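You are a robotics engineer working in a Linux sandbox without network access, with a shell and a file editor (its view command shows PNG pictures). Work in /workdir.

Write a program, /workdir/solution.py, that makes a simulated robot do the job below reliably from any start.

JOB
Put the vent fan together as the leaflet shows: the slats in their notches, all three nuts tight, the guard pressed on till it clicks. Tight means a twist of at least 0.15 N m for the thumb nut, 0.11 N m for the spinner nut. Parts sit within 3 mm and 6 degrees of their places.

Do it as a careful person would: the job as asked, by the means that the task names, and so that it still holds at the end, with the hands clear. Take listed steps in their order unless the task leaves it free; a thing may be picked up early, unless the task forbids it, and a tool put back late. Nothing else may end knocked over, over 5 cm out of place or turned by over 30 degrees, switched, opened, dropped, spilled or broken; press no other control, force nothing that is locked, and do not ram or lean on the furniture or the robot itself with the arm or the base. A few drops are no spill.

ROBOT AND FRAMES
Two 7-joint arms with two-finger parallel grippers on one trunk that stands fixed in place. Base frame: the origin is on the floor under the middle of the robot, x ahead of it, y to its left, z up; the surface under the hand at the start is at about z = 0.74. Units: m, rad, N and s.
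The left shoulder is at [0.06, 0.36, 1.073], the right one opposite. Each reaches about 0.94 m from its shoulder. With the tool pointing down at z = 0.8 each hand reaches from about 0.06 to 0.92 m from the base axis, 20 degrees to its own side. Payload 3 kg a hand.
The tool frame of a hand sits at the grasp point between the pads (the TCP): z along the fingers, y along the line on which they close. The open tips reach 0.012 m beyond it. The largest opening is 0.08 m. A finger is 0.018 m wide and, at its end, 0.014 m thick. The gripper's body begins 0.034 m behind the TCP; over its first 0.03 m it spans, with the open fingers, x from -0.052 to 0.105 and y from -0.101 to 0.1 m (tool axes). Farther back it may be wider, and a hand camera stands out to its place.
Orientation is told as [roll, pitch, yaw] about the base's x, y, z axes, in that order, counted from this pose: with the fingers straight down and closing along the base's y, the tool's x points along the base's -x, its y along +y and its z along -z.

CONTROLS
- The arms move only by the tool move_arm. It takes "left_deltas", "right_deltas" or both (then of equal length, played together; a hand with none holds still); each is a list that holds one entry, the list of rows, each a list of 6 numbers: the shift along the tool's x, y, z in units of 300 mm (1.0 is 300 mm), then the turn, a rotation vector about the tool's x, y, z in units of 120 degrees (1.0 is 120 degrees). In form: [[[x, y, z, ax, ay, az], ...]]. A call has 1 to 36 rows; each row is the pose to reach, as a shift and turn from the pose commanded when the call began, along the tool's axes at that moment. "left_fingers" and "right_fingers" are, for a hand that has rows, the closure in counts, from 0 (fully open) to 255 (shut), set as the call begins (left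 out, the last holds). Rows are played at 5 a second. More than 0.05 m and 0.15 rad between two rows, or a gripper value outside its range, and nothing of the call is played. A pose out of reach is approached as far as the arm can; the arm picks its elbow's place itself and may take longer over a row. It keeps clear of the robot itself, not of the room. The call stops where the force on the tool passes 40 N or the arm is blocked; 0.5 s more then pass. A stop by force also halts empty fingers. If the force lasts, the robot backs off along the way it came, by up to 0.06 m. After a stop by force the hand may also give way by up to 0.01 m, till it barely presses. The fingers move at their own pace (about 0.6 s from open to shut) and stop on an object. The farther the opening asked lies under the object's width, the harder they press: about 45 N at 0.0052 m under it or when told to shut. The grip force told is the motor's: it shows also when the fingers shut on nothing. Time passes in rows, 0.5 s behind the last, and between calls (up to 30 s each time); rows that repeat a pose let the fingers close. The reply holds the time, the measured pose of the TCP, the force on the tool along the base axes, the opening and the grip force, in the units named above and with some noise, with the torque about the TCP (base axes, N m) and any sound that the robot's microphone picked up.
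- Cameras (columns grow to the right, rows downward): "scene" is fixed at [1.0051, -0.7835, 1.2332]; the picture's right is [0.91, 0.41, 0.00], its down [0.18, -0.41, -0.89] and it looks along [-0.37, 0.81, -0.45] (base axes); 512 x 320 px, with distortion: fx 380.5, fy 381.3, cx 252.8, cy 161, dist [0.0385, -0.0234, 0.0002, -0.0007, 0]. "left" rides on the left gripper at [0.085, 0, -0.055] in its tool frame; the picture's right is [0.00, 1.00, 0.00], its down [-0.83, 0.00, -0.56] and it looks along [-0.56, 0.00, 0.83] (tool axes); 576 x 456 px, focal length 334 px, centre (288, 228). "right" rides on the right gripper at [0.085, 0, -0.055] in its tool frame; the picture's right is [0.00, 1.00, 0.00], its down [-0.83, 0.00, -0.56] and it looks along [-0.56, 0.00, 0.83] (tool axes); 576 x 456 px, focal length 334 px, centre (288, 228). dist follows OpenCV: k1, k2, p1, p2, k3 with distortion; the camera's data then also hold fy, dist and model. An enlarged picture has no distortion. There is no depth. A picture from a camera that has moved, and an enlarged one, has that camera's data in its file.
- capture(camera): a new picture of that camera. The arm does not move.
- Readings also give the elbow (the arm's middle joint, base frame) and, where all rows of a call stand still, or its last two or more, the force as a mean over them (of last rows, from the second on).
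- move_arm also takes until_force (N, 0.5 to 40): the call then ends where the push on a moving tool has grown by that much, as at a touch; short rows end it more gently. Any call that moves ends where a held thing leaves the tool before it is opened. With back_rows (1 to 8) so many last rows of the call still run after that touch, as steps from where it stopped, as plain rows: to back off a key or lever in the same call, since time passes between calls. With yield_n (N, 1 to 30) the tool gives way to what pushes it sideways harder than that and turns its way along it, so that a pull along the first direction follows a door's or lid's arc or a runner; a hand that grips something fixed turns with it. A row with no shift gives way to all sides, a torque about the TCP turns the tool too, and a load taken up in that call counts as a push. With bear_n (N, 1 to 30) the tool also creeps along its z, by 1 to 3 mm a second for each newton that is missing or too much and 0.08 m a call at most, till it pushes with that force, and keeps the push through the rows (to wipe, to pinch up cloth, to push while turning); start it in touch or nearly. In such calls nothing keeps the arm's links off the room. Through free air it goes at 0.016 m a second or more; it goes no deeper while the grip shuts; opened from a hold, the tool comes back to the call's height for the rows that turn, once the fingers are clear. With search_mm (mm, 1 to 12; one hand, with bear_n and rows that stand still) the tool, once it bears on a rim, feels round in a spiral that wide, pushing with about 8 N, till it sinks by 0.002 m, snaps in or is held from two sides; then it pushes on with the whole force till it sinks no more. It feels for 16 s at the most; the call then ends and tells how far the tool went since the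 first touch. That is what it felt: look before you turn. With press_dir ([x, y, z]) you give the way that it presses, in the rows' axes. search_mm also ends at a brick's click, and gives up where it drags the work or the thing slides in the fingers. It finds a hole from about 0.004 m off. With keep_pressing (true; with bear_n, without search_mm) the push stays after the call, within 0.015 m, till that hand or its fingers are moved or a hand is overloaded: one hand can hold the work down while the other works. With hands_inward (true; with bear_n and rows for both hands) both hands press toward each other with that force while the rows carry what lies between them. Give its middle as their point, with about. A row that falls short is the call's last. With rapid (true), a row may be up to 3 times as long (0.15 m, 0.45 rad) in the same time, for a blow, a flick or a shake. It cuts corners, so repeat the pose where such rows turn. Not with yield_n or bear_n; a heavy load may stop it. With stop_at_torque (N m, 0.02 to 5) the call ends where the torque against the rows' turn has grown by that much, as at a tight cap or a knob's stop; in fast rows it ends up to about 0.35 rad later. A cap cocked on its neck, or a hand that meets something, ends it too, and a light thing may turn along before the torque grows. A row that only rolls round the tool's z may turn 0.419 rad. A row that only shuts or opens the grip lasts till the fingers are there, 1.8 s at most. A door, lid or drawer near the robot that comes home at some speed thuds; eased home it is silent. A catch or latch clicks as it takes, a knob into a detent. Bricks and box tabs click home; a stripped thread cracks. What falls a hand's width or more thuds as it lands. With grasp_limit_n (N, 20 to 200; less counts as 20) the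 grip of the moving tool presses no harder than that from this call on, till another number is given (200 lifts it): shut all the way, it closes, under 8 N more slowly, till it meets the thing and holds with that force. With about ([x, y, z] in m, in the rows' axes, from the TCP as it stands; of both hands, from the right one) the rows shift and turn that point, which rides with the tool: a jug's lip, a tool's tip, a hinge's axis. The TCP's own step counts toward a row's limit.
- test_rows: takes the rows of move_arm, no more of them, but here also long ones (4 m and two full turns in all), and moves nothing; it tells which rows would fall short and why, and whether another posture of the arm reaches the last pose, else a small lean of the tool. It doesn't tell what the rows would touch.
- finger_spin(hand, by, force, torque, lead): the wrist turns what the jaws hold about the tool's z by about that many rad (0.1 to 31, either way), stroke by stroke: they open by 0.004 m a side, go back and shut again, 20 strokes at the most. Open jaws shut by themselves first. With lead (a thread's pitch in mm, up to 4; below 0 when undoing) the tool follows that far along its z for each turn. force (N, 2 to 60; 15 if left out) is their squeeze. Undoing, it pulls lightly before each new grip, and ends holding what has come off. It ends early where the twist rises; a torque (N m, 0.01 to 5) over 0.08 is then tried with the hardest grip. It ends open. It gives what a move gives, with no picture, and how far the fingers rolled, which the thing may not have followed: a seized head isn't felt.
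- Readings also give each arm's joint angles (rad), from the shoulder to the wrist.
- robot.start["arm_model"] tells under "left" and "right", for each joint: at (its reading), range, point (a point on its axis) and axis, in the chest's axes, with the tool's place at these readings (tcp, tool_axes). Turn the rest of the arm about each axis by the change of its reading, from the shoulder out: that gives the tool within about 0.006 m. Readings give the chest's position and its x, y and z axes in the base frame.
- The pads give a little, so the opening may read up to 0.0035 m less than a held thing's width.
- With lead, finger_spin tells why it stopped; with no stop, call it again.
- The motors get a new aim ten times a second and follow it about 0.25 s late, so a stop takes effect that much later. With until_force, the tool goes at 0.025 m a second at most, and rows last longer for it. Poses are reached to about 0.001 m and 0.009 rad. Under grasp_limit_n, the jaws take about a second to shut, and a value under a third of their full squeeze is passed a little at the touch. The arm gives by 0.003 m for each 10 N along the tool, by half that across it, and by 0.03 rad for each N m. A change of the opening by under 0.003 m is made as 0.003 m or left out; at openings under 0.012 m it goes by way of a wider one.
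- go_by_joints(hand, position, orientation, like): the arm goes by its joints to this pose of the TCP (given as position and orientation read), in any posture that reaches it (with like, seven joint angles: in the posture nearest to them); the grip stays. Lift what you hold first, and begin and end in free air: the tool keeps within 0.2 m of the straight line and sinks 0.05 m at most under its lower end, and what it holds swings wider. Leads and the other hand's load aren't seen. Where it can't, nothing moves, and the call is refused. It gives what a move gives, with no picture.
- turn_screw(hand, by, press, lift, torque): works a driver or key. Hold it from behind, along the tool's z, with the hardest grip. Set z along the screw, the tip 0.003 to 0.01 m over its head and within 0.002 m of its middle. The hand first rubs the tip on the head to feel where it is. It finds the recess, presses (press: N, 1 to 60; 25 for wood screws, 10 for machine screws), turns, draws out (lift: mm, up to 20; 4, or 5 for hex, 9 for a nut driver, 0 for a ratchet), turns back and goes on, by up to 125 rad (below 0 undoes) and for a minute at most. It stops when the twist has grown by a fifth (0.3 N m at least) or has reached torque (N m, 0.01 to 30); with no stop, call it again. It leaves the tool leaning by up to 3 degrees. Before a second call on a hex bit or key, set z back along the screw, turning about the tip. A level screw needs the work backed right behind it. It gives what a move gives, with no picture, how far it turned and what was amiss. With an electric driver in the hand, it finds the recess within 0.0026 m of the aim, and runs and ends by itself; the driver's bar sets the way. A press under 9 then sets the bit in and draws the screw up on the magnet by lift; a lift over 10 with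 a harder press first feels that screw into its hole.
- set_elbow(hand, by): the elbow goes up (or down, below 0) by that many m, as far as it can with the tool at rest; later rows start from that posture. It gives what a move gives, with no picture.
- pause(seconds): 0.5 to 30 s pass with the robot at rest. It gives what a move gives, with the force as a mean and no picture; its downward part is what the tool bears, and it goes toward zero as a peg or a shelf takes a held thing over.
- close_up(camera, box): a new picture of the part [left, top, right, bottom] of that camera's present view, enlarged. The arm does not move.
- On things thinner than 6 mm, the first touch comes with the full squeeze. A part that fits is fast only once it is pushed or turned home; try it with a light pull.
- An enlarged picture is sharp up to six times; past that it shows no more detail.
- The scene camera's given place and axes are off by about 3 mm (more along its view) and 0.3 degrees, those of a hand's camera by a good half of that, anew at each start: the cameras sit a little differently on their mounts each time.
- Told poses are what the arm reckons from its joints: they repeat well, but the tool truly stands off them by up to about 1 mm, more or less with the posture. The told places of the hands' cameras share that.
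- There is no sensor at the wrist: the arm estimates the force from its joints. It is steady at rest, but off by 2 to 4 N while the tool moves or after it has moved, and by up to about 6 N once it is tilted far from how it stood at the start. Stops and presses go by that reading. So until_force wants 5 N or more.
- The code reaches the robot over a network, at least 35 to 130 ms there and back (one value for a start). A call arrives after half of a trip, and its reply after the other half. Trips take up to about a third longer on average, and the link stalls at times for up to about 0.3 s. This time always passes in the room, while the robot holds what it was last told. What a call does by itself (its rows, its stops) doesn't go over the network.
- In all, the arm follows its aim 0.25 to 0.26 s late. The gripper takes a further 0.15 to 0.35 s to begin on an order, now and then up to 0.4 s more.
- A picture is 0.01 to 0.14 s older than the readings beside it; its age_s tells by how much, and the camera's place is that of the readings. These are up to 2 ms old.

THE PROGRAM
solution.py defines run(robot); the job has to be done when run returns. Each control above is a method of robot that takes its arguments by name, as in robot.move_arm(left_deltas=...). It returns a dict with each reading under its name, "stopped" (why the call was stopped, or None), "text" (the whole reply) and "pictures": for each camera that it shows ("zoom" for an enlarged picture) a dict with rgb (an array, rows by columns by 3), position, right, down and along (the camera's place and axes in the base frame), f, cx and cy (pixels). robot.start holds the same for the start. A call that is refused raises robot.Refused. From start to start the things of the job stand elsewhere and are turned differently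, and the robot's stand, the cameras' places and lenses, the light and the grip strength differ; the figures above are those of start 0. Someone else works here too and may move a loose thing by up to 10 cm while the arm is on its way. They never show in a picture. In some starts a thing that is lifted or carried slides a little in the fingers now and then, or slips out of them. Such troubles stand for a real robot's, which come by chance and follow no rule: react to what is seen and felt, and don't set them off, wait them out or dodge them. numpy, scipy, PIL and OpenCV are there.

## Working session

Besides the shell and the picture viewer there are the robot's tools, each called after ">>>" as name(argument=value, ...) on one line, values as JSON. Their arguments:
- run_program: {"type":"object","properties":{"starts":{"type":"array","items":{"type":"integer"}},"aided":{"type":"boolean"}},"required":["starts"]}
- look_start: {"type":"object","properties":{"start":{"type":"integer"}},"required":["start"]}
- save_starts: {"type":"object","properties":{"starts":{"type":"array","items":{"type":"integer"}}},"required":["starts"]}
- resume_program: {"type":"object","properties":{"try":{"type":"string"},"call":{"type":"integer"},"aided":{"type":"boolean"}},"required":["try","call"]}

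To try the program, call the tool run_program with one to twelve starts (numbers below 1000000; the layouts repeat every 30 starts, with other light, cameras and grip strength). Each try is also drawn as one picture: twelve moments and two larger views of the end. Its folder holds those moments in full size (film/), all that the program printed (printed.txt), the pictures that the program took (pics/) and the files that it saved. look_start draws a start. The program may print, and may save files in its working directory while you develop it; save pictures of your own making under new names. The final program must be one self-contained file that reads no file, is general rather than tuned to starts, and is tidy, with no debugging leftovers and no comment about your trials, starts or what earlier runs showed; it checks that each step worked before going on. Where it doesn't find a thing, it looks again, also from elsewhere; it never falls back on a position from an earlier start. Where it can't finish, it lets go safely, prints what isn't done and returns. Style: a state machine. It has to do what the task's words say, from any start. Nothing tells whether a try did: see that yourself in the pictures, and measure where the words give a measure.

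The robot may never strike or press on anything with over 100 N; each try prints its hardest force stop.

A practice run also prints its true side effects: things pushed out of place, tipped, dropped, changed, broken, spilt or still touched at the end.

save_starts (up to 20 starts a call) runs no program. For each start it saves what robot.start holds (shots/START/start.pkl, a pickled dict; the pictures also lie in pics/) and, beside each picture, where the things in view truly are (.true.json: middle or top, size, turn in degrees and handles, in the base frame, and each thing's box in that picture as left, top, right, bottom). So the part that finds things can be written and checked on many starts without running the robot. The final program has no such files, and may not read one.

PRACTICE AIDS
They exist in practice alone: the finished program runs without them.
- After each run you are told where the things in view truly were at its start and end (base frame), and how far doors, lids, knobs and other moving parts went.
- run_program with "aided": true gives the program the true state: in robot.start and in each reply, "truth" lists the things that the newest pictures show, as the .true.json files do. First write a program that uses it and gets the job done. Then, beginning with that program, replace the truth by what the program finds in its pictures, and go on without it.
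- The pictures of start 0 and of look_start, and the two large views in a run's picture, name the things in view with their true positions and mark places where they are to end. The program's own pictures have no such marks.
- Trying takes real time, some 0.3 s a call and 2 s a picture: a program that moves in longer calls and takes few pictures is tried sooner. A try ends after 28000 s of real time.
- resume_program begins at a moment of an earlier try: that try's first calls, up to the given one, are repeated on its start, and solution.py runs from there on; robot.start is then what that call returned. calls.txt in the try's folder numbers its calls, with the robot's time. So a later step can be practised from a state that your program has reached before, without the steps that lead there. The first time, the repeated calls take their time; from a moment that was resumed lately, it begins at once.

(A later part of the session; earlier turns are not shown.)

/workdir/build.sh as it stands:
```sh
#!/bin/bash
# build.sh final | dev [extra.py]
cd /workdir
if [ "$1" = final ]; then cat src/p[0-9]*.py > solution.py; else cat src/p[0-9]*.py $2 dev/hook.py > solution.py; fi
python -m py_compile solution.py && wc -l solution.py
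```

```bash
cd /workdir && cat src/p6_job.py; cat dev/hook.py
```

```text
# ---------------------------------------------------------------- the job

STEPS = ("survey", "slats", "housing", "thumb_nut", "wheel", "spinner", "guard", "finish")
FRAME_YAW = -45 * DEG
PITCH, THREAD = 1 * MM, 6 * MM
PROBE = 8 * DEG
PATIENCE = 8


@dataclass(frozen=True)
class Screwing:
    """How a kind of nut is done up."""
    part: Part
    stroke: float   # the turn of one grip
    twist: float    # N m that count as tight
    press: float    # how far the hand bears down in the last strokes, so that the table holds the fan


THUMB_SCREWING = Screwing(NUT_PART, 60 * DEG, 0.15, 0)
SPINNER_SCREWING = Screwing(SPINNER_PART, 180 * DEG, 0.11, 4 * MM)


class Job(Bench):
    """The leaflet's steps as states. Each looks, acts, and names the state that follows."""

    def __init__(self, robot):
        super().__init__(robot)
        self.tight_nuts, self.cracked = 0, False
        self.step = "survey"    # the step to go back to after a setback

    # ---- finding the way about

    def survey(self):
        """Calibrates the cameras; finds trays, leaflet and frame, and a spot to work on."""
        tries = self.misses["survey"]
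        self.misses["survey"] += 1
        for arm in self.arms.values():
            x, y, z = arm.pose[:3, 3]
            arm.go(upright(x, np.clip(y, -0.42, 0.42), max(z, 1.04)), opening=WIDEST)
        for arm in self.arms.values():
            arm.go(upright(0.46 + 0.05 * (0, -1, 1)[tries % 3], arm.sign * (0.22 + 0.03 * (tries % 2)), 1.05))
        views = []
        for side, arm in self.arms.items():
            mount, support = find_mount(arm.look())
            if support < 0.85:
                raise Setback(f"the {side} fingers aren't seen clearly")
            arm.mount = mount
            view = arm.look()
            self.trays[side] = find_tray(view)
            if self.trays[side] is None:
                raise Setback(f"the {side} tray is not in sight")
            arm.balance = find_balance(view, self.trays[side])
            views.append(arm.look())
        leaflet = find_leaflet(views, min(tray[:, 0].min() for tray in self.trays.values()))
        low, high = self.trays["right"][:, 1].max(), self.trays["left"][:, 1].min()
        frames = [pair for view in views for pair in find(FRAME, view, (0.65, (low + high) / 2), 0.24, TABLE)]
        if leaflet is None or not frames:
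            raise Setback("the leaflet or the frame is not in sight")
        self.leaflet, self.work = leaflet, max(frames, key=lambda pair: pair[1])[0]
        x, y, _ = carry(leaflet, (0.133, (low + high) / 2, 0))
        self.spot = upright(x, y, TABLE, FRAME_YAW)
        return "slats"

    def on_spot(self):
        return apart(self.work, self.spot) < 10 * MM and abs(wrap(yaw_of(self.work) - yaw_of(self.spot))) < 6 * DEG

    def slide(self, arm, grips, width, gape):
        """Slides the work to its spot and turns it there, by the grip that leaves most room."""
        self.misses["slide"] += 1
        if self.misses["slide"] > 2 * PATIENCE:
            raise Setback("the work doesn't stay on its spot")
        start, turn = self.work, wrap(yaw_of(self.spot) - yaw_of(self.work))
        shift = np.r_[self.spot[:2, 3] - start[:2, 3], 0]
        way = [pose_of(shift * share) @ start for share in np.linspace(0, 1, int(np.linalg.norm(shift) / 0.012) + 2)]
        options = []
        for angle in (turn, turn - np.sign(turn) * 2 * np.pi, turn / 2, turn / 4):
            turning = [way[-1] @ upright(0, 0, 0, a) for a in np.linspace(0, angle, int(abs(angle) / 0.1) + 2)]
            for grip in grips:
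                hands = [pose @ grip for pose in way + turning]
                merit = min(self.room(arm, hand) for hand in hands) - 4 * MM * abs(wrap(turn - angle)) - MM * abs(angle)
                options.append((merit + 0.3 * MM * np.cos(arm.wrist(hands[len(hands) // 2])), grip, hands))
        _, grip, hands = max(options, key=lambda option: option[0])
        arm.travel(raised(hands[0], 0.06), gape * MM)
        if not self.sight(arm.look(), start) or apart(self.work, start) > 4 * MM:
            raise Setback("the work isn't where it was")
        arm.go(raised(self.work @ grip, 0.055))
        if arm.lower(self.work @ grip) > 3 * MM:
            raise Setback("the fingers met something at the work")
        arm.fingers(0)
        if abs(arm.opening / MM - width) > 3.5:
            raise Setback("the fingers missed the work")
        try:
            arm.follow([at_height(hand, arm.aim[2, 3]) for hand in hands])
        finally:
            self.work = at_height(levelled(arm.pose @ inverse(grip)), start[2, 3])
        arm.fingers(gape * MM)

    def slide_frame(self):
        bars = ((69.3, 0, np.pi / 2), (-10, 68, 0), (-10, -68, 0))
        grips = [upright(x * MM, y * MM, 21 * MM, yaw + half) for x, y, yaw in bars for half in (0, np.pi)]
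        self.slide(self.use("left"), grips, 22, 34)

    def slide_case(self):
        height = (HOUSING_SEAT + HOUSING_PART.hold) * MM
        grips = [upright(*self.play, height, yaw) for yaw in np.arange(0, 2 * np.pi, np.pi / 12)]
        self.slide(self.use("right"), grips, HOUSING_PART.width, HOUSING_PART.gape)

    # ---- slats and housing

    def notch(self, x):
        """The pose of a slat in the notches at x."""
        return self.work @ upright(x * MM, 0, SLAT_SEAT * MM, -np.pi / 2)

    def feed(self, arm, x):
        """Carries the held slat over the notches at x: from the tray's front just over the frame, end-on past the studs."""
        middle, goal = (raised(self.notch(place), 16 * MM) for place in (0, x))
        if self.home[0, 3] < self.work[0, 3] + 0.1:
            return self.bring(arm, goal)
        way = [self.hand_for(pose) for pose in (shifted(middle, x=-0.15), middle, goal)]
        arm.go(at_height(arm.aim, way[0][2, 3]), *way, stride=0.02)

    def sits(self, view, shape, seat, others=()):
        pose, support = fit(shape, seat, [view], lying(shape), 2 * MM, others)
        return support > 0.8 and apart(pose, seat) < 2.5 * MM

    def slats(self):
        """Lays the next slat, from the label's side on."""
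        view = self.locate(self.use("left"))
        if not self.on_spot():
            self.slide_frame()
            return "slats"
        empty = [x for x in NOTCHES if not self.sits(view, SLAT, self.notch(x), [(FRAME, self.work)])]
        if not empty:
            return "housing"
        arm = self.fetch(SLAT_PART, [self.notch(empty[0])], [self.notch(x) for x in NOTCHES if x not in empty])
        self.feed(arm, empty[0])
        self.work = self.confirm(FRAME, self.work, [self.inspect(arm)])
        self.set_down(arm, self.notch(empty[0]), 14 * MM, 7.5 * MM)
        self.release(arm, 13)
        if not self.sits(self.locate(arm), SLAT, self.notch(empty[0]), [(FRAME, self.work)]):
            self.stray = SLAT_PART, self.notch(empty[0])
            raise Setback("the slat doesn't lie in its notches")
        return "slats"

    def housing(self):
        """Sets the housing over the studs."""
        self.locate(self.use("right"))
        if not self.on_spot():
            return "slats"
        goals = [self.work @ upright(0, 0, HOUSING_SEAT * MM, half) for half in (0, np.pi)]
        arm = self.fetch(HOUSING_PART, goals)
        goal = max(goals, key=lambda goal: self.room(arm, self.hand_for(goal)) + MM * np.cos(arm.wrist(self.hand_for(goal))))
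        self.bring(arm, raised(goal, 20 * MM))
        self.inspect(arm)
        self.set_down(arm, goal, 17 * MM, 3 * MM)
        self.release(arm, HOUSING_PART.gape)
        view = self.overlook(arm, goal[:2, 3], 0.98)
        self.shape = TUBE
        if not self.sight(view, self.work) or not self.sits(view, HOUSING, self.on_axis(HOUSING_SEAT)):
            self.shape, self.stray = FRAME, (HOUSING_PART, goal)
            raise Setback("the housing doesn't sit on the frame")
        return "thumb_nut"

    # ---- nuts

    def height_on_thread(self, view, shape, seat):
        """How far above its seat a nut stands on a thread; None if there is none."""
        spread = (0.4 * MM, 0.4 * MM, 3 * MM, 1e-6, 1e-6, 1e-6)
        pose, support = max((fit(shape, raised(seat, share * THREAD), [view], spread) for share in (0, 0.5, 1)),
                            key=lambda pair: pair[1])
        if support > 0.6 and apart(pose, seat) < 2.5 * MM and view.painted(shape, pose) > FAINTEST_PAINT:
            return pose[2, 3] - seat[2, 3]
        return None

    def regrip(self, screwing, seat, height, yaw):
        """Grips a nut that stands on its thread."""
        arm, part = self.right, screwing.part
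        hand = upright(*seat[:2, 3], seat[2, 3] + height + part.hold * MM, yaw)
        arm.travel(raised(hand, 25 * MM), part.gape * MM)
        self.descend(arm, part, hand)
        arm.fingers(0)

    def stroke(self, screwing, angle, press=0.0):
        """Turns the gripped nut, lets go and grips anew; gives the twist that the nut bore at the end."""
        arm, part = self.right, screwing.part
        if not part.fills(arm):
            raise Setback(f"the fingers have lost the {part.name}")
        arm.roll(-angle, PITCH * angle / (2 * np.pi), press)
        bearing = arm.reading("ft_torque")[2]
        arm.fingers(31 * MM)
        twist = bearing - arm.reading("ft_torque")[2]
        arm.roll(angle, -press)
        arm.fingers(0)
        return twist

    def screw(self, screwing, height):
        """Runs the gripped nut down by about this height, then goes on in short strokes till it bears its twist."""
        turn = 2 * np.pi * height / PITCH - 60 * DEG
        while turn > PROBE:
            self.stroke(screwing, min(turn, screwing.stroke))
            turn -= screwing.stroke
        tight = 0
        for angle in [PROBE] * 16 + [60 * DEG, PROBE, PROBE] * 18:
            tight += self.stroke(screwing, angle, screwing.press) > 1.45 * screwing.twist
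            if tight == 2:
                return self.clear_hands()
        raise Setback(f"the {screwing.part.name} doesn't come tight")

    def stud(self, sign=-1):
        """The seat of the nut on the right-hand stud (or on the left-hand one)."""
        studs = [self.work @ upright(side * STUD * MM, -side * STUD * MM, NUT_SEAT * MM) for side in (-1, 1)]
        return max(studs, key=lambda stud: sign * stud[1, 3])

    def facing(self):
        """The yaw at which a hand on the right-hand stud faces the tube."""
        x, y = self.work[:2, 3] - self.stud()[:2, 3]
        return np.arctan2(y, x)

    def block(self):
        """Sets the left fingers either side of the frame's left corner, so that the frame cannot turn."""
        hand = shifted(upright(*self.work[:2, 3], self.work[2, 3] + 19 * MM, self.facing() + np.pi), x=-112 * MM)
        self.left.travel(shifted(hand, x=-20 * MM, z=40 * MM), 38 * MM)
        self.left.go(raised(hand, 22 * MM))
        if self.left.lower(hand) > 3 * MM:
            raise Setback("the left fingers met something at the frame's corner")
        self.left.fingers(26 * MM)

    def thumb_nut(self):
        """Turns a stud to the right-hand side, sets a thumb nut on it and does that up."""
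        arm = self.use("right")
        view = self.locate(arm)
        if not self.on_spot():
            self.slide_case()
            return "thumb_nut"
        yaws = [self.facing() + side * THUMB_SCREWING.stroke / 2 for side in (-1, 1)]
        height = self.height_on_thread(view, NUT, self.stud())
        if height is None:
            self.fetch(NUT_PART, built_in=[self.stud(1)])
            views = []
            for yaw in yaws:
                self.bring(arm, self.turned_for(raised(self.stud(), 20 * MM), yaw))
                views.append(self.inspect(arm))
            self.work = self.confirm(BASE, self.work, views, [(TUBE, self.on_axis(0))])
            stud, _ = self.measure(BARE_STUD, self.stud(), views, (1 * MM, 1 * MM, 1e-6, 1e-6, 1e-6, 1e-6))
            self.set_down(arm, self.turned_for(raised(stud, THREAD), yaws[1]), 8 * MM, 2 * MM)
            self.load, height = None, THREAD
        else:
            self.regrip(THUMB_SCREWING, self.stud(), height, yaws[1])
            height -= 1.5 * MM
        self.block()
        self.screw(THUMB_SCREWING, height)
        height = self.height_on_thread(self.locate(self.use("right")), NUT, self.stud())
        if height is None or height > 2.5 * MM:
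            raise Setback("the thumb nut isn't down")
        self.tight_nuts += 1
        if self.tight_nuts == 2:
            return "wheel"
        self.spot = self.spot @ upright(0, 0, 0, np.pi)
        return "thumb_nut"

    # ---- what goes on the shaft and the tube

    def over_tube(self, part, yaw, others=()):
        """Fetches a part and holds it over the shaft; gives its pose there at the height of the frame's underside."""
        arm = self.fetch(part)
        self.bring(arm, self.turned_for(at_height(self.on_axis(0), OVER_TUBE), yaw))
        view = self.inspect(arm)
        if part is GUARD_PART:
            self.work = self.confirm(BASE, self.work, [view], [(TUBE, self.on_axis(0)), (CAPPED, self.on_axis(15))])
            return self.turned_for(self.on_axis(0), yaw)
        housing = self.confirm(HOUSING, self.on_axis(HOUSING_SEAT), [view], others)
        return self.turned_for(raised(housing, -HOUSING_SEAT * MM), yaw)

    def wheel(self):
        """Slips the fan wheel onto the shaft."""
        arm = self.use("left")
        if self.sits(self.locate(arm), WHEEL, self.on_axis(WHEEL_SEAT), [(TUBE, self.on_axis(0))]):
            return "spinner"
        self.set_down(arm, raised(self.over_tube(WHEEL_PART, 0), WHEEL_SEAT * MM), 36 * MM, 2.5 * MM)
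        self.release(arm, 38)
        return "wheel"

    def spinner(self):
        """Sets the spinner nut on the shaft and does it up."""
        arm, yaw = self.use("right"), 170 * DEG
        height = self.height_on_thread(self.locate(arm), SPINNER, self.on_axis(SPINNER_SEAT))
        if height is None:
            axis = self.over_tube(SPINNER_PART, yaw, [(WHEEL, self.on_axis(WHEEL_SEAT))])
            self.set_down(arm, raised(axis, SPINNER_SEAT * MM + THREAD), 8 * MM, 2 * MM)
            self.load, height = None, THREAD
        else:
            self.regrip(SPINNER_SCREWING, self.on_axis(SPINNER_SEAT), height, yaw)
            height -= 1.5 * MM
        self.screw(SPINNER_SCREWING, height)
        height = self.height_on_thread(self.locate(arm), SPINNER, self.on_axis(SPINNER_SEAT))
        if height is None or height > 2.5 * MM:
            raise Setback("the spinner nut isn't down")
        return "guard"

    def guard(self):
        """Sets the guard on the tube and presses till it clicks."""
        arm = self.use("left")
        self.locate(arm)
        seat = raised(self.over_tube(GUARD_PART, 0), GUARD_SEAT * MM)
        self.cracked |= self.link.heard("crack")
        self.link.sounds.clear()
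        self.set_down(arm, seat, 14 * MM, 4 * MM)
        for _ in range(3):
            arm.press([arm.aim] * 15, 30)
            if self.link.heard("snap", "click"):
                self.release(arm, GUARD_PART.gape)
                self.shape = CAPPED
                return "finish"
        raise Setback("the guard doesn't click")

    def finish(self):
        """Checks that the guard sits, and takes the hands away."""
        self.locate(self.use("left"))
        self.park(self.left)
        print("Not done: a thread has cracked." if self.cracked else "Done.")

    # ---- after a setback

    def recover(self):
        """Lays a held part back, notes a lost one, and lifts the hands."""
        if self.load:
            part, arm = self.load.part, self.arms[self.load.part.side]
            arm.fingers(0)
            if part.fills(arm):
                self.put_back(arm)
            else:
                self.stray, self.load = (part, arm.pose), None
        self.clear_hands()
        return "retrieve" if self.stray else "slats" if self.step == "housing" else self.step

    def retrieve(self):
        """Looks for a part that has gone astray, and takes it up to lay it back on its tray."""
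        part, place = self.stray
        shape = STRAY_SLAT if part.name == "slat" else part.shape
        arm, tray, work = self.use(part.side), self.trays[part.side].mean(0), self.work[:2, 3]
        if self.home is None or not shape.period:
            self.home = self.vacancy(arm)
        floors = TABLE + MM * np.array([2, 14, 26] + [40, 56, 70, 84] * (shape is not STRAY_SLAT))
        aside = 0.04 * np.array([np.sin(self.misses[part.name]), np.cos(self.misses[part.name])])
        for centre in (place[:2, 3], (tray + work) / 2, tray, work):
            views = [self.overlook(arm, centre + side * aside, 0.98) for side in (-1, 1)]
            for pose, _ in find_askew(shape, views, centre, 0.12, floors):
                if all(np.linalg.norm(shape.middle(pose) - shape.middle(fellow)) > 8 * MM for fellow in self.fellows):
                    self.stray = part, pose
                    if shape is STRAY_SLAT and overturned(pose):
                        self.turn_over(pose, views)
                    else:
                        self.pick(arm, SLAT_PART if shape is STRAY_SLAT else part, pose, views)
                        arm.rise(20 * MM)
                    return "recover"
        self.stray = None
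        return "recover"

    def turn_over(self, pose, views):
        """Takes a slat that lies on its side or back by a pin, and holds it out to the right hand."""
        left, right, axle = self.left, self.right, pose_of((0, 0, 4.5 * MM))
        unroll = axle @ posed((0, 0, 0), (-angles_of(pose)[0], 0, 0)) @ inverse(axle)
        pins = [upright(0, 0, PIN_PART.hold * MM, yaw) @ pose_of((-66.5 * MM, 0, 0)) for yaw in (0, np.pi)]
        pins.sort(key=lambda pin: self.cramped(PIN_PART, pose @ unroll @ pin) - self.room(left, pose @ unroll @ pin))
        pin = pins[self.misses["slat"] // 2 % 2]
        self.seize(left, PIN_PART, self.approach(left, PIN_PART, pose, unroll @ pin, ASKEW, views), unroll @ pin, 3 * MM)
        self.load.pose = inverse(pin)
        left.travel(upright(self.spot[0, 3], 0.03, 0.96, -np.pi / 2))
        ready = posed(carry(left.pose, (172 * MM, 0, -8.5 * MM)), (np.pi / 2, 0, 0))
        right.go(ready, opening=40 * MM)
        try:
            self.roll_upright(left.pose @ inverse(unroll @ pin))
        finally:
            right.fingers(40 * MM)
            right.advance(-60 * MM)
            right.roll(right.within_wrist(step_between(right.aim, ready)[5]))
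            self.park(right)

    def roll_upright(self, pose):
        """The right hand takes the held slat's free end and rolls it upright; the left takes it anew by its ridge."""
        left, right = self.left, self.right
        turn = right.within_wrist(np.arctan2(-pose[0, 2], pose[2, 2]))
        right.roll(turn)
        right.advance(60 * MM)
        right.fingers(0)
        if abs(right.opening - 9.5 * MM) > 3 * MM:
            raise Setback("the right fingers missed the slat")
        held = inverse(right.aim) @ pose
        self.release(left, PIN_PART.gape)
        left.go(raised(left.aim, 0.1))
        right.roll(-turn)
        pose = levelled(right.aim @ held)
        grip = upright(0, 0, SLAT_PART.hold * MM, yaw_of(left.aim) - yaw_of(pose)) @ pose_of((-20 * MM, 0, 0))
        self.seize(left, SLAT_PART, self.approach(left, SLAT_PART, pose, grip, ASKEW), grip)

    def give_up(self):
        print("Not done:", ", ".join(STEPS[STEPS.index(self.step):]))
        for wind_up in (self.recover, self.clear_hands):
            with suppress(Setback):
                wind_up()


def run(robot):
    job, state, setbacks = Job(robot), STEPS[0], Counter()
    while state:
        if state in STEPS:
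            job.step = state
        try:
            state = getattr(job, state)()
        except Setback as setback:
            print(f"{state}: {setback}")
            setbacks[job.step] += 1
            state = "recover" if setbacks[job.step] <= PATIENCE else "give_up"


# ---- development wrapper
import pickle as _pk, time as _tm, traceback as _tb
_T0 = _tm.time(); _LOG = open('log.txt', 'w'); _VIEWS = []; _SEEN = {}
def _log(*a): print(*a, file=_LOG, flush=True)
def _sh(T): return ' '.join(f'{x:.1f}' for x in np.r_[T[:3, 3] * 1000, Rotation.from_matrix(T[:3, :3]).as_euler('xyz', degrees=True)])
def _nm(shape): return next((k for k, v in globals().items() if v is shape), '?')
class _Logged:
    def __init__(s, r): s.r = r; s.start = r.start; s.Refused = r.Refused; s.n = 0; s.pics = 0; s.truth(r.start)
    def truth(s, r):
        for t in r.get('truth') or []:
            key = (tuple(t['centre']), t['yaw'], t['tilt'], tuple(t['foot_top_z']))
            if key not in _SEEN.setdefault(t['name'], set()):
                _SEEN[t['name']].add(key); _log('      TRUTH', t['name'], t['centre'], t['yaw'], t['tilt'], t['foot_top_z'])
    def __getattr__(s, name):
        def call(**k):
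            r = getattr(s.r, name)(**k); s.n += 1
            if name in ('capture', 'close_up'): s.pics += 1; _log(f'#{s.n} PIC {s.pics}', k); s.truth(r); return r
            if name == 'test_rows': return r
            h = k.get('hand') or ('left' if 'left_deltas' in k else 'right')
            extra = [l[:200] for l in r['text'].split('\n') if not l.startswith(('left_', 'right_', 'chest', 'time_s', 'left joints', 'right joints', 'stops so far', 'truth'))]
            o = {a: b for a, b in k.items() if not a.endswith('deltas') and a != 'hand'}
            rows = len((k.get(h + '_deltas') or [[]])[0])
            _log(f"#{s.n} {name[:6]} {h[0].upper()} t={r['time_s']} n={rows} {o or ''} p={np.round(np.array(r[h+'_position'])*1000,1).tolist()} o={np.degrees(r[h+'_orientation']).round(1).tolist()} F={r[h+'_ft_force']} Tz={r[h+'_ft_torque'][2]} j={r[h+'_joint angles'][:3]} w={_tm.time()-_T0:.0f} op={r[h+'_opening']*1000:.1f} g={r[h+'_gripper_force']} {extra or ''}")
            s.truth(r)
            return r
        return call
_depth = [0]
_fit, _find, _vinit = fit, find, View.__init__
def fit(shape, guess, views, spread, *a, **k):
    T, q = _fit(shape, guess, views, spread, *a, **k)
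    if not _depth[0]: _log(f'   fit {_nm(shape)} v={[v.index for v in views]} {_sh(T)} q={q:.2f} moved={np.round((T[:3,3]-guess[:3,3])*1e3,1)}')
    return T, q
def find(shape, view, *a, **k):
    _depth[0] += 1; r = _find(shape, view, *a, **k); _depth[0] -= 1
    _log(f'   find {_nm(shape)} v={view.index}', *[f'[{_sh(T)} q={q:.2f}]' for T, q in r])
    return r
_askew = find_askew
def find_askew(shape, views, *a, **k):
    _depth[0] += 1; r = _askew(shape, views, *a, **k); _depth[0] -= 1
    _log(f'   askew {_nm(shape)} v={[v.index for v in views]}', *[f'[{_sh(T)} q={q:.2f}]' for T, q in r])
    return r
_stroke = Job.stroke
def _st(self, screwing, angle, press=0.0):
    t = _stroke(self, screwing, angle, press); _log(f'   twist {angle/DEG:.0f} {t:.2f}'); return t
Job.stroke = _st
def _init(self, picture, place, opening, mount, balance):
    _vinit(self, picture, place, opening, mount, balance); self.index = len(_VIEWS) + 1
    _VIEWS.append(({k: v for k, v in picture.items() if k != 'rgb'}, place, opening, mount, balance)); _pk.dump(_VIEWS, open('views.pkl', 'wb'))
View.__init__ = _init
_print = print
def print(*a, **k):
    if 'file' in k or str(a[0]).startswith(('Done', 'Not done')): _print(*a, **k)
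    if 'file' not in k: _log('>>>', *a)
_run = run
def run(robot):
    try: _run(_Logged(robot))
    except Exception: _log(_tb.format_exc()); raise
if 'Job' in globals():
    def _wrap(name):
        f = getattr(Job, name)
        def g(self, *a, **k):
            _log('==', name); return f(self, *a, **k)
        setattr(Job, name, g)
    for _n, _f in list(vars(Job).items()):
        if callable(_f) and _f.__code__.co_argcount == 1 and _n not in ('on_spot', 'facing'): _wrap(_n)
```

```bash
cd /workdir && ./build.sh dev && cat dev/dig.py && cat dev/cut.sh && nproc
```

```text
1622 solution.py
import sys,re,glob,itertools
for d in sorted(glob.glob(f'/workdir/runs/{sys.argv[1]}_start*'),key=lambda s:int(s.split('start')[-1])):
    if len(sys.argv)>2 and d.split('start')[-1] not in sys.argv[2:]: continue
    L=open(d+'/log.txt').read().split('\n'); out=[]; last={}; call=''
    names={'slat':'louvre slat','housing':'motor housing'}
    for i,l in enumerate(L):
        if l.startswith('#'): call=l.split()[0]
        if l.startswith('DROPPED'):
            m=re.match(r'DROPPED (.*) (\d+) (\d+)',l); nm=names.get(m[1],m[1])
            hand=[x for x in L[:i] if x.startswith('#') and ' p=' in x][-1]; p=[float(x)/1000 for x in re.search(r'p=\[([^]]*)\]',hand)[1].split(',')]
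            c=[x for x in L[max(0,i-14):i] if 'TRUTH' in x and nm in x]
            c=[x for x in c if sum((a-float(b))**2 for a,b in zip(p[:2],re.search(r'\[([^]]*)\]',x)[1].split(',')))<0.09**2]
            out.append(f'\n  {call} DROP {m[1]} {m[2]}/{m[3]} '+(re.sub(r'.*TRUTH [a-z ]*','',c[-1]).replace('0.','.') if c else '?'))
        elif l.startswith('>>>') and not l.endswith(': drop'):
            t=l[4:].replace('the fingers ','').replace(' the ',' ').replace('retrieve:','R:').replace('something at ','')
            t=re.sub(r'stopped in row \d+ \(\w+ hand\): ','',t); out.append(t[:64].split(';')[0])
        elif 'Traceback' in l: out.append('CRASH')
    print(d.split('/')[-1],' | '.join(f'{k}'+(f' x{n}' if (n:=len(list(g)))>1 else '') for k,g in itertools.groupby(out))[:int(1500)])
#!/bin/bash
# cut.sh run first last [pattern]
awk -v a=$2 -v b=$3 '/^#/{n=substr($1,2)+0} n>=a && n<=b' /workdir/runs/$1/log.txt | grep -E "${4:-.}" | sed -E 's/ j=\[[^]]*\] w=[0-9]+//; s/Tz=[-0-9.]+ //; s/ t=[0-9.]+ n=[0-9]+//; s/move_a //; s/stopped in row [0-9]+ \([a-z]+ hand\): //; s/; the commanded.*//; s/\{.until_force.: 7\}/UF/; s/the force on the tool changed by as much as was asked/touch/; s/ +/ /g' | cut -c1-${5:-210}
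2
```

>>> run_program(starts=[90,91,92,93,94,95,96,97])

```text
start 90: the program ran to its end; ended at 1004 s after 720 calls; force stops 0; side effects: none; picture: runs/039_start90/film.png
truly, at the start (base frame, m): louvre frame middle [0.644, -0.014, 0.755], turned 90.0 degrees; louvre slat middle [0.711, 0.174, 0.749], turned -178.0 degrees; louvre slat middle [0.71, 0.229, 0.749], turned -178.0 degrees; louvre slat middle [0.708, 0.284, 0.749], turned -178.0 degrees; louvre slat middle [0.707, 0.339, 0.749], turned -178.0 degrees; motor housing middle [0.592, -0.295, 0.78], turned 90.0 degrees; fan wheel middle [0.559, 0.321, 0.755], turned 92.0 degrees; thumb nut middle [0.725, -0.37, 0.752], turned 90.0 degrees; thumb nut middle [0.725, -0.3, 0.752], turned 90.0 degrees; spinner nut middle [0.725, -0.225, 0.753], turned 90.0 degrees; finger guard middle [0.563, 0.193, 0.765], turned 92.0 degrees; fan leaflet middle [0.372, -0.037, 0.873], turned 89.0 degrees; slat tray middle [0.641, 0.255, 0.747], turned 92.0 degrees; fan housing tray middle [0.64, -0.295, 0.747], turned 90.0 degrees
truly, at the end (base frame, m): louvre frame middle [0.61, -0.028, 0.755], turned -152.0 degrees; louvre slat middle [0.59, 0.009, 0.751], turned -152.0 degrees; louvre slat middle [0.603, -0.016, 0.751], turned -152.0 degrees; louvre slat middle [0.616, -0.041, 0.751], turned -152.0 degrees; louvre slat middle [0.629, -0.066, 0.751], turned -152.0 degrees; motor housing middle [0.61, -0.027, 0.792], turned -152.0 degrees; fan wheel middle [0.61, -0.027, 0.807], turned 47.0 degrees; thumb nut middle [0.583, -0.117, 0.768], turned 83.0 degrees; thumb nut middle [0.637, 0.061, 0.768], turned -97.0 degrees; spinner nut middle [0.61, -0.027, 0.827], turned 155.0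 degrees; finger guard middle [0.61, -0.027, 0.835], turned 92.0 degrees; fan housing tray middle [0.64, -0.295, 0.747], turned 90.0 degrees; slat tray middle [0.641, 0.255, 0.747], turned 92.0 degrees
Done.

start 91: the program ran to its end; ended at 1065 s after 746 calls; force stops 0; side effects: none; picture: runs/039_start91/film.png
truly, at the start (base frame, m): louvre frame middle [0.667, 0.037, 0.755], turned 96.0 degrees; louvre slat middle [0.758, 0.202, 0.749], turned 180.0 degrees; louvre slat middle [0.758, 0.257, 0.749], turned 180.0 degrees; louvre slat middle [0.758, 0.312, 0.749], turned 180.0 degrees; louvre slat middle [0.758, 0.367, 0.749], turned 180.0 degrees; motor housing middle [0.642, -0.245, 0.78], turned 90.0 degrees; fan wheel middle [0.61, 0.353, 0.755], turned 90.0 degrees; thumb nut middle [0.775, -0.32, 0.752], turned 90.0 degrees; thumb nut middle [0.775, -0.25, 0.752], turned 90.0 degrees; spinner nut middle [0.775, -0.175, 0.753], turned 90.0 degrees; finger guard middle [0.61, 0.225, 0.765], turned 90.0 degrees; slat tray middle [0.69, 0.285, 0.747], turned 90.0 degrees; fan leaflet middle [0.428, 0.026, 0.873], turned 90.0 degrees
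truly, at the end (base frame, m): louvre frame middle [0.665, 0.017, 0.755], turned -152.0 degrees; louvre slat middle [0.672, 0.004, 0.751], turned -152.0 degrees; louvre slat middle [0.645, 0.054, 0.751], turned -152.0 degrees; louvre slat middle [0.658, 0.028, 0.751], turned -152.0 degrees; louvre slat middle [0.685, -0.02, 0.751], turned -152.0 degrees; motor housing middle [0.666, 0.018, 0.792], turned -152.0 degrees; fan wheel middle [0.666, 0.018, 0.807], turned 74.0 degrees; thumb nut middle [0.639, -0.072, 0.768], turned 84.0 degrees; thumb nut middle [0.692, 0.107, 0.768], turned -97.0 degrees; spinner nut middle [0.666, 0.018, 0.827], turned 154.0 degrees; finger guard middle [0.666, 0.018, 0.835], turned 90.0 degrees; slat tray middle [0.69, 0.285, 0.747], turned 90.0 degrees; fan housing tray middle [0.69, -0.245, 0.747], turned 90.0 degrees
Done.

start 92: the program ran to its end; ended at 1062 s after 721 calls; force stops 0; side effects: none; picture: runs/039_start92/film.png
truly, at the start (base frame, m): louvre frame middle [0.61, 0.02, 0.755], turned 90.0 degrees; louvre slat middle [0.657, 0.194, 0.749], turned 175.0 degrees; louvre slat middle [0.661, 0.249, 0.749], turned 175.0 degrees; louvre slat middle [0.666, 0.304, 0.749], turned 175.0 degrees; louvre slat middle [0.67, 0.359, 0.749], turned 175.0 degrees; motor housing middle [0.542, -0.245, 0.78], turned 90.0 degrees; fan wheel middle [0.522, 0.357, 0.755], turned 85.0 degrees; thumb nut middle [0.675, -0.32, 0.752], turned 90.0 degrees; thumb nut middle [0.675, -0.25, 0.752], turned 90.0 degrees; spinner nut middle [0.675, -0.175, 0.753], turned 90.0 degrees; finger guard middle [0.511, 0.229, 0.765], turned 85.0 degrees; slat tray middle [0.596, 0.282, 0.747], turned 85.0 degrees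; fan housing tray middle [0.59, -0.245, 0.747], turned 90.0 degrees; fan leaflet middle [0.309, -0.007, 0.873], turned 90.0 degrees
truly, at the end (base frame, m): louvre frame middle [0.544, 0.011, 0.755], turned -143.0 degrees; louvre slat middle [0.518, 0.044, 0.751], turned -142.0 degrees; louvre slat middle [0.535, 0.022, 0.751], turned -143.0 degrees; louvre slat middle [0.552, 0.0, 0.751], turned -142.0 degrees; louvre slat middle [0.569, -0.023, 0.751], turned -143.0 degrees; motor housing middle [0.544, 0.012, 0.792], turned -143.0 degrees; fan wheel middle [0.544, 0.012, 0.807], turned 78.0 degrees; thumb nut middle [0.531, -0.081, 0.768], turned 93.0 degrees; thumb nut middle [0.556, 0.104, 0.768], turned -87.0 degrees; spinner nut middle [0.544, 0.012, 0.827], turned 163.0 degrees; finger guard middle [0.544, 0.012, 0.835], turned 85.0 degrees; slat tray middle [0.596, 0.282, 0.747], turned 85.0 degrees; fan housing tray middle [0.59, -0.245, 0.747], turned 90.0 degrees
Done.

start 93: the program ran to its end; ended at 1016 s after 728 calls; force stops 0; side effects: none; picture: runs/039_start93/film.png
truly, at the start (base frame, m): louvre frame middle [0.536, -0.001, 0.755], turned -5.0 degrees; louvre slat middle [0.664, 0.211, 0.749], turned 178.0 degrees; louvre slat middle [0.666, 0.266, 0.749], turned 178.0 degrees; louvre slat middle [0.667, 0.321, 0.749], turned 178.0 degrees; louvre slat middle [0.669, 0.376, 0.749], turned 178.0 degrees; motor housing middle [0.533, -0.255, 0.78], turned 93.0 degrees; fan wheel middle [0.52, 0.365, 0.755], turned 88.0 degrees; thumb nut middle [0.669, -0.323, 0.752], turned 93.0 degrees; thumb nut middle [0.666, -0.253, 0.752], turned 93.0 degrees; spinner nut middle [0.662, -0.178, 0.753], turned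 93.0 degrees; finger guard middle [0.517, 0.237, 0.765], turned 88.0 degrees; fan housing tray middle [0.581, -0.253, 0.747], turned 93.0 degrees; slat tray middle [0.598, 0.295, 0.747], turned 88.0 degrees; fan leaflet middle [0.315, 0.056, 0.873], turned 90.0 degrees
truly, at the end (base frame, m): louvre frame middle [0.547, 0.018, 0.755], turned -143.0 degrees; louvre slat middle [0.522, 0.051, 0.751], turned -143.0 degrees; louvre slat middle [0.538, 0.029, 0.751], turned -143.0 degrees; louvre slat middle [0.555, 0.006, 0.751], turned -144.0 degrees; louvre slat middle [0.572, -0.017, 0.751], turned -144.0 degrees; motor housing middle [0.548, 0.018, 0.792], turned -143.0 degrees; fan wheel middle [0.548, 0.018, 0.807], turned 81.0 degrees; thumb nut middle [0.533, -0.074, 0.768], turned 95.0 degrees; thumb nut middle [0.56, 0.111, 0.768], turned -88.0 degrees; spinner nut middle [0.548, 0.018, 0.827], turned 165.0 degrees; finger guard middle [0.548, 0.018, 0.835], turned 88.0 degrees; slat tray middle [0.598, 0.295, 0.747], turned 88.0 degrees; fan housing tray middle [0.581, -0.253, 0.747], turned 93.0 degrees; fan leaflet middle [0.315, 0.056, 0.873], turned 90.0 degrees
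Done.

start 94: the program ran to its end; ended at 1151 s after 786 calls; force stops 0; side effects: none; picture: runs/039_start94/film.png
truly, at the start (base frame, m): louvre frame middle [0.592, -0.058, 0.755], turned 102.0 degrees; louvre slat middle [0.662, 0.115, 0.749], turned 178.0 degrees; louvre slat middle [0.664, 0.17, 0.749], turned 178.0 degrees; louvre slat middle [0.666, 0.225, 0.749], turned 178.0 degrees; louvre slat middle [0.668, 0.28, 0.749], turned 178.0 degrees; motor housing middle [0.532, -0.378, 0.78], turned 92.0 degrees; fan wheel middle [0.519, 0.271, 0.755], turned 88.0 degrees; thumb nut middle [0.668, -0.447, 0.752], turned 92.0 degrees; thumb nut middle [0.665, -0.378, 0.752], turned 92.0 degrees; spinner nut middle [0.662, -0.303, 0.753], turned 92.0 degrees; finger guard middle [0.515, 0.143, 0.765], turned 88.0 degrees; slat tray middle [0.597, 0.2, 0.747], turned 88.0 degrees; fan leaflet middle [0.318, -0.09, 0.873], turned 91.0 degrees; fan housing tray middle [0.58, -0.376, 0.747], turned 92.0 degrees
truly, at the end (base frame, m): louvre frame middle [0.554, -0.087, 0.755], turned 173.0 degrees; louvre slat middle [0.558, -0.045, 0.751], turned 173.0 degrees; louvre slat middle [0.551, -0.101, 0.751], turned 173.0 degrees; louvre slat middle [0.547, -0.129, 0.751], turned 173.0 degrees; motor housing middle [0.554, -0.087, 0.792], turned 172.0 degrees; fan wheel middle [0.554, -0.087, 0.807], turned 37.0 degrees; thumb nut middle [0.48, -0.144, 0.768], turned 51.0 degrees; thumb nut middle [0.628, -0.03, 0.768], turned -131.0 degrees; spinner nut middle [0.554, -0.087, 0.827], turned 124.0 degrees; finger guard middle [0.554, -0.087, 0.835], turned 88.0 degrees; fan housing tray middle [0.58, -0.376, 0.747], turned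 92.0 degrees; slat tray middle [0.597, 0.2, 0.747], turned 88.0 degrees; fan leaflet middle [0.318, -0.09, 0.873], turned 91.0 degrees
Done.

start 95: the program ran to its end; ended at 1088 s after 788 calls; force stops 0; side effects: none; picture: runs/039_start95/film.png
truly, at the start (base frame, m): louvre frame middle [0.646, 0.097, 0.755], turned 94.0 degrees; louvre slat middle [0.733, 0.261, 0.749], turned -176.0 degrees; louvre slat middle [0.729, 0.316, 0.749], turned -176.0 degrees; louvre slat middle [0.725, 0.371, 0.749], turned -176.0 degrees; louvre slat middle [0.721, 0.425, 0.749], turned -176.0 degrees; motor housing middle [0.582, -0.199, 0.78], turned 90.0 degrees; fan wheel middle [0.575, 0.4, 0.755], turned 94.0 degrees; thumb nut middle [0.716, -0.274, 0.752], turned 90.0 degrees; thumb nut middle [0.715, -0.204, 0.752], turned 90.0 degrees; spinner nut middle [0.715, -0.129, 0.753], turned 90.0 degrees; finger guard middle [0.584, 0.273, 0.765], turned 94.0 degrees; fan leaflet middle [0.374, 0.038, 0.873], turned 90.0 degrees; slat tray middle [0.66, 0.338, 0.747], turned 94.0 degrees; fan housing tray middle [0.63, -0.199, 0.747], turned 90.0 degrees
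truly, at the end (base frame, m): louvre frame middle [0.609, 0.061, 0.755], turned -142.0 degrees; louvre slat middle [0.583, 0.093, 0.751], turned -142.0 degrees; louvre slat middle [0.6, 0.071, 0.751], turned -142.0 degrees; louvre slat middle [0.635, 0.027, 0.751], turned -141.0 degrees; motor housing middle [0.609, 0.062, 0.792], turned -142.0 degrees; fan wheel middle [0.609, 0.062, 0.807], turned 91.0 degrees; thumb nut middle [0.598, -0.032, 0.768], turned 47.0 degrees; thumb nut middle [0.619, 0.154, 0.768], turned -86.0 degrees; spinner nut middle [0.609, 0.062, 0.827], turned 167.0 degrees; finger guard middle [0.609, 0.062, 0.835], turned 94.0 degrees; slat tray middle [0.66, 0.338, 0.747], turned 94.0 degrees; fan housing tray middle [0.63, -0.199, 0.747], turned 90.0 degrees
Done.

start 96: the program ran to its end; ended at 1014 s after 718 calls; force stops 0; side effects: none; picture: runs/039_start96/film.png
truly, at the start (base frame, m): louvre frame middle [0.602, -0.059, 0.755], turned 95.0 degrees; louvre slat middle [0.658, 0.102, 0.749], turned 180.0 degrees; louvre slat middle [0.658, 0.157, 0.749], turned 180.0 degrees; louvre slat middle [0.658, 0.212, 0.749], turned 180.0 degrees; louvre slat middle [0.658, 0.267, 0.749], turned 180.0 degrees; motor housing middle [0.536, -0.352, 0.78], turned 89.0 degrees; fan wheel middle [0.51, 0.253, 0.755], turned 90.0 degrees; thumb nut middle [0.667, -0.43, 0.752], turned 89.0 degrees; thumb nut middle [0.669, -0.36, 0.752], turned 89.0 degrees; spinner nut middle [0.671, -0.285, 0.753], turned 89.0 degrees; finger guard middle [0.51, 0.125, 0.765], turned 90.0 degrees; fan leaflet middle [0.316, -0.191, 0.873], turned 88.0 degrees; fan housing tray middle [0.584, -0.353, 0.747], turned 89.0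 degrees; slat tray middle [0.59, 0.185, 0.747], turned 90.0 degrees
truly, at the end (base frame, m): louvre frame middle [0.556, -0.091, 0.755], turned -154.0 degrees; louvre slat middle [0.537, -0.054, 0.751], turned -153.0 degrees; louvre slat middle [0.55, -0.08, 0.751], turned -154.0 degrees; louvre slat middle [0.575, -0.13, 0.751], turned -153.0 degrees; motor housing middle [0.556, -0.091, 0.792], turned -154.0 degrees; fan wheel middle [0.556, -0.09, 0.807], turned 27.0 degrees; thumb nut middle [0.527, -0.18, 0.768], turned 82.0 degrees; thumb nut middle [0.586, -0.003, 0.768], turned -100.0 degrees; spinner nut middle [0.556, -0.091, 0.827], turned 152.0 degrees; finger guard middle [0.556, -0.091, 0.835], turned 90.0 degrees; fan housing tray middle [0.584, -0.353, 0.747], turned 89.0 degrees; fan leaflet middle [0.316, -0.191, 0.873], turned 88.0 degrees; slat tray middle [0.59, 0.185, 0.747], turned 90.0 degrees
Done.

start 97: the program ran to its end; ended at 1011 s after 737 calls; force stops 0; side effects: none; picture: runs/039_start97/film.png
truly, at the start (base frame, m): louvre frame middle [0.596, -0.011, 0.755], turned 93.0 degrees; louvre slat middle [0.674, 0.172, 0.749], turned -174.0 degrees; louvre slat middle [0.668, 0.226, 0.749], turned -174.0 degrees; louvre slat middle [0.661, 0.281, 0.749], turned -174.0 degrees; louvre slat middle [0.655, 0.336, 0.749], turned -174.0 degrees; motor housing middle [0.536, -0.306, 0.78], turned 87.0 degrees; fan wheel middle [0.51, 0.305, 0.755], turned 96.0 degrees; thumb nut middle [0.665, -0.388, 0.752], turned 87.0 degrees; thumb nut middle [0.668, -0.318, 0.752], turned 87.0 degrees; spinner nut middle [0.672, -0.243, 0.753], turned 87.0 degrees; finger guard middle [0.524, 0.178, 0.765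], turned 96.0 degrees; fan leaflet middle [0.309, -0.045, 0.873], turned 90.0 degrees; fan housing tray middle [0.584, -0.309, 0.747], turned 87.0 degrees; slat tray middle [0.597, 0.246, 0.747], turned 96.0 degrees
truly, at the end (base frame, m): louvre frame middle [0.545, -0.039, 0.755], turned -149.0 degrees; louvre slat middle [0.523, -0.004, 0.751], turned -149.0 degrees; louvre slat middle [0.537, -0.028, 0.751], turned -149.0 degrees; louvre slat middle [0.566, -0.076, 0.751], turned -149.0 degrees; motor housing middle [0.544, -0.04, 0.792], turned -149.0 degrees; fan wheel middle [0.544, -0.039, 0.807], turned 85.0 degrees; thumb nut middle [0.522, -0.13, 0.768], turned 86.0 degrees; thumb nut middle [0.567, 0.052, 0.768], turned -170.0 degrees; spinner nut middle [0.544, -0.04, 0.827], turned 152.0 degrees; finger guard middle [0.544, -0.04, 0.835], turned 97.0 degrees; fan housing tray middle [0.584, -0.309, 0.747], turned 87.0 degrees; slat tray middle [0.597, 0.246, 0.747], turned 96.0 degrees; fan leaflet middle [0.309, -0.045, 0.873], turned 90.0 degrees
Done.
```

```bash
cd /workdir && python dev/dig.py 039; for s in 90 91 92 93 94 95 96 97; do echo $s; awk '/^== spinner/{f=1} /^== guard/{f=0} f && /twist/{printf "%s:%s ", $2, $3}' runs/039_start$s/log.txt; echo; done
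```

```text
039_start90 Done.
039_start91 slats: slat has moved | slats: met slat | Done.
039_start92 Done.
039_start93 Done.
039_start94 housing: housing has slid in fingers | Done.
039_start95 slats: slat has moved | Done.
039_start96 slats: slat has moved | Done.
039_start97 Done.
90
180:0.02 180:-0.02 180:-0.02 180:-0.02 180:-0.01 180:-0.02 180:0.06 180:0.02 180:0.00 180:0.01 180:-0.02 120:0.00 8:-0.01 8:0.02 8:-0.02 8:0.02 8:0.02 8:0.06 8:0.10 8:0.13 8:0.18 8:0.29 
91
180:-0.02 180:0.01 180:0.01 180:-0.07 180:0.00 180:-0.01 180:-0.01 180:-0.02 180:-0.02 180:0.00 180:-0.04 120:-0.01 8:0.01 8:-0.01 8:-0.01 8:0.00 8:0.00 8:0.08 8:0.08 8:0.11 8:0.20 8:0.21 
92
180:0.01 180:0.01 180:-0.01 180:-0.02 180:-0.01 180:0.01 180:-0.04 180:0.03 180:-0.05 180:0.01 180:0.01 120:0.00 8:0.00 8:0.03 8:-0.02 8:-0.02 8:0.05 8:0.08 8:0.11 8:0.13 8:0.19 8:0.23 
93
180:-0.10 180:0.04 180:-0.01 180:-0.01 180:-0.04 180:-0.02 180:-0.02 180:0.03 180:0.04 180:-0.03 180:0.01 120:-0.04 8:-0.01 8:0.02 8:0.00 8:0.01 8:0.01 8:0.05 8:0.09 8:0.11 8:0.15 8:0.17 8:0.16 
94
180:-0.15 180:0.05 180:0.00 180:0.01 180:-0.02 180:-0.03 180:-0.02 180:0.02 180:-0.14 180:0.01 180:-0.01 120:0.00 8:0.01 8:-0.04 8:0.02 8:-0.02 8:-0.06 8:0.07 8:0.15 8:0.13 8:0.10 8:0.10 8:0.07 8:0.08 8:0.11 8:0.15 8:0.11 8:0.12 60:0.16 8:0.26 
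95
180:0.00 180:-0.01 180:0.03 180:-0.02 180:0.01 180:-0.02 180:-0.02 180:0.01 180:-0.03 180:-0.03 180:-0.09 120:0.08 8:0.01 8:0.00 8:0.02 8:-0.01 8:0.01 8:0.07 8:0.17 8:0.10 8:0.11 8:0.10 8:0.08 8:0.10 8:0.06 8:0.14 8:0.18 
96
180:-0.03 180:-0.04 180:-0.02 180:0.02 180:-0.01 180:0.00 180:0.01 180:0.02 180:-0.02 180:-0.02 180:-0.05 120:-0.07 8:0.02 8:0.03 8:0.00 8:-0.01 8:0.04 8:0.09 8:0.12 8:0.14 8:0.33 8:0.31 
97
180:0.01 180:-0.03 180:-0.01 180:-0.03 180:0.01 180:-0.01 180:-0.03 180:0.05 180:-0.02 180:-0.01 180:-0.01 120:-0.01 8:0.02 8:0.02 8:-0.02 8:-0.02 8:0.07 8:0.09 8:0.17 8:0.14 8:0.22 
```

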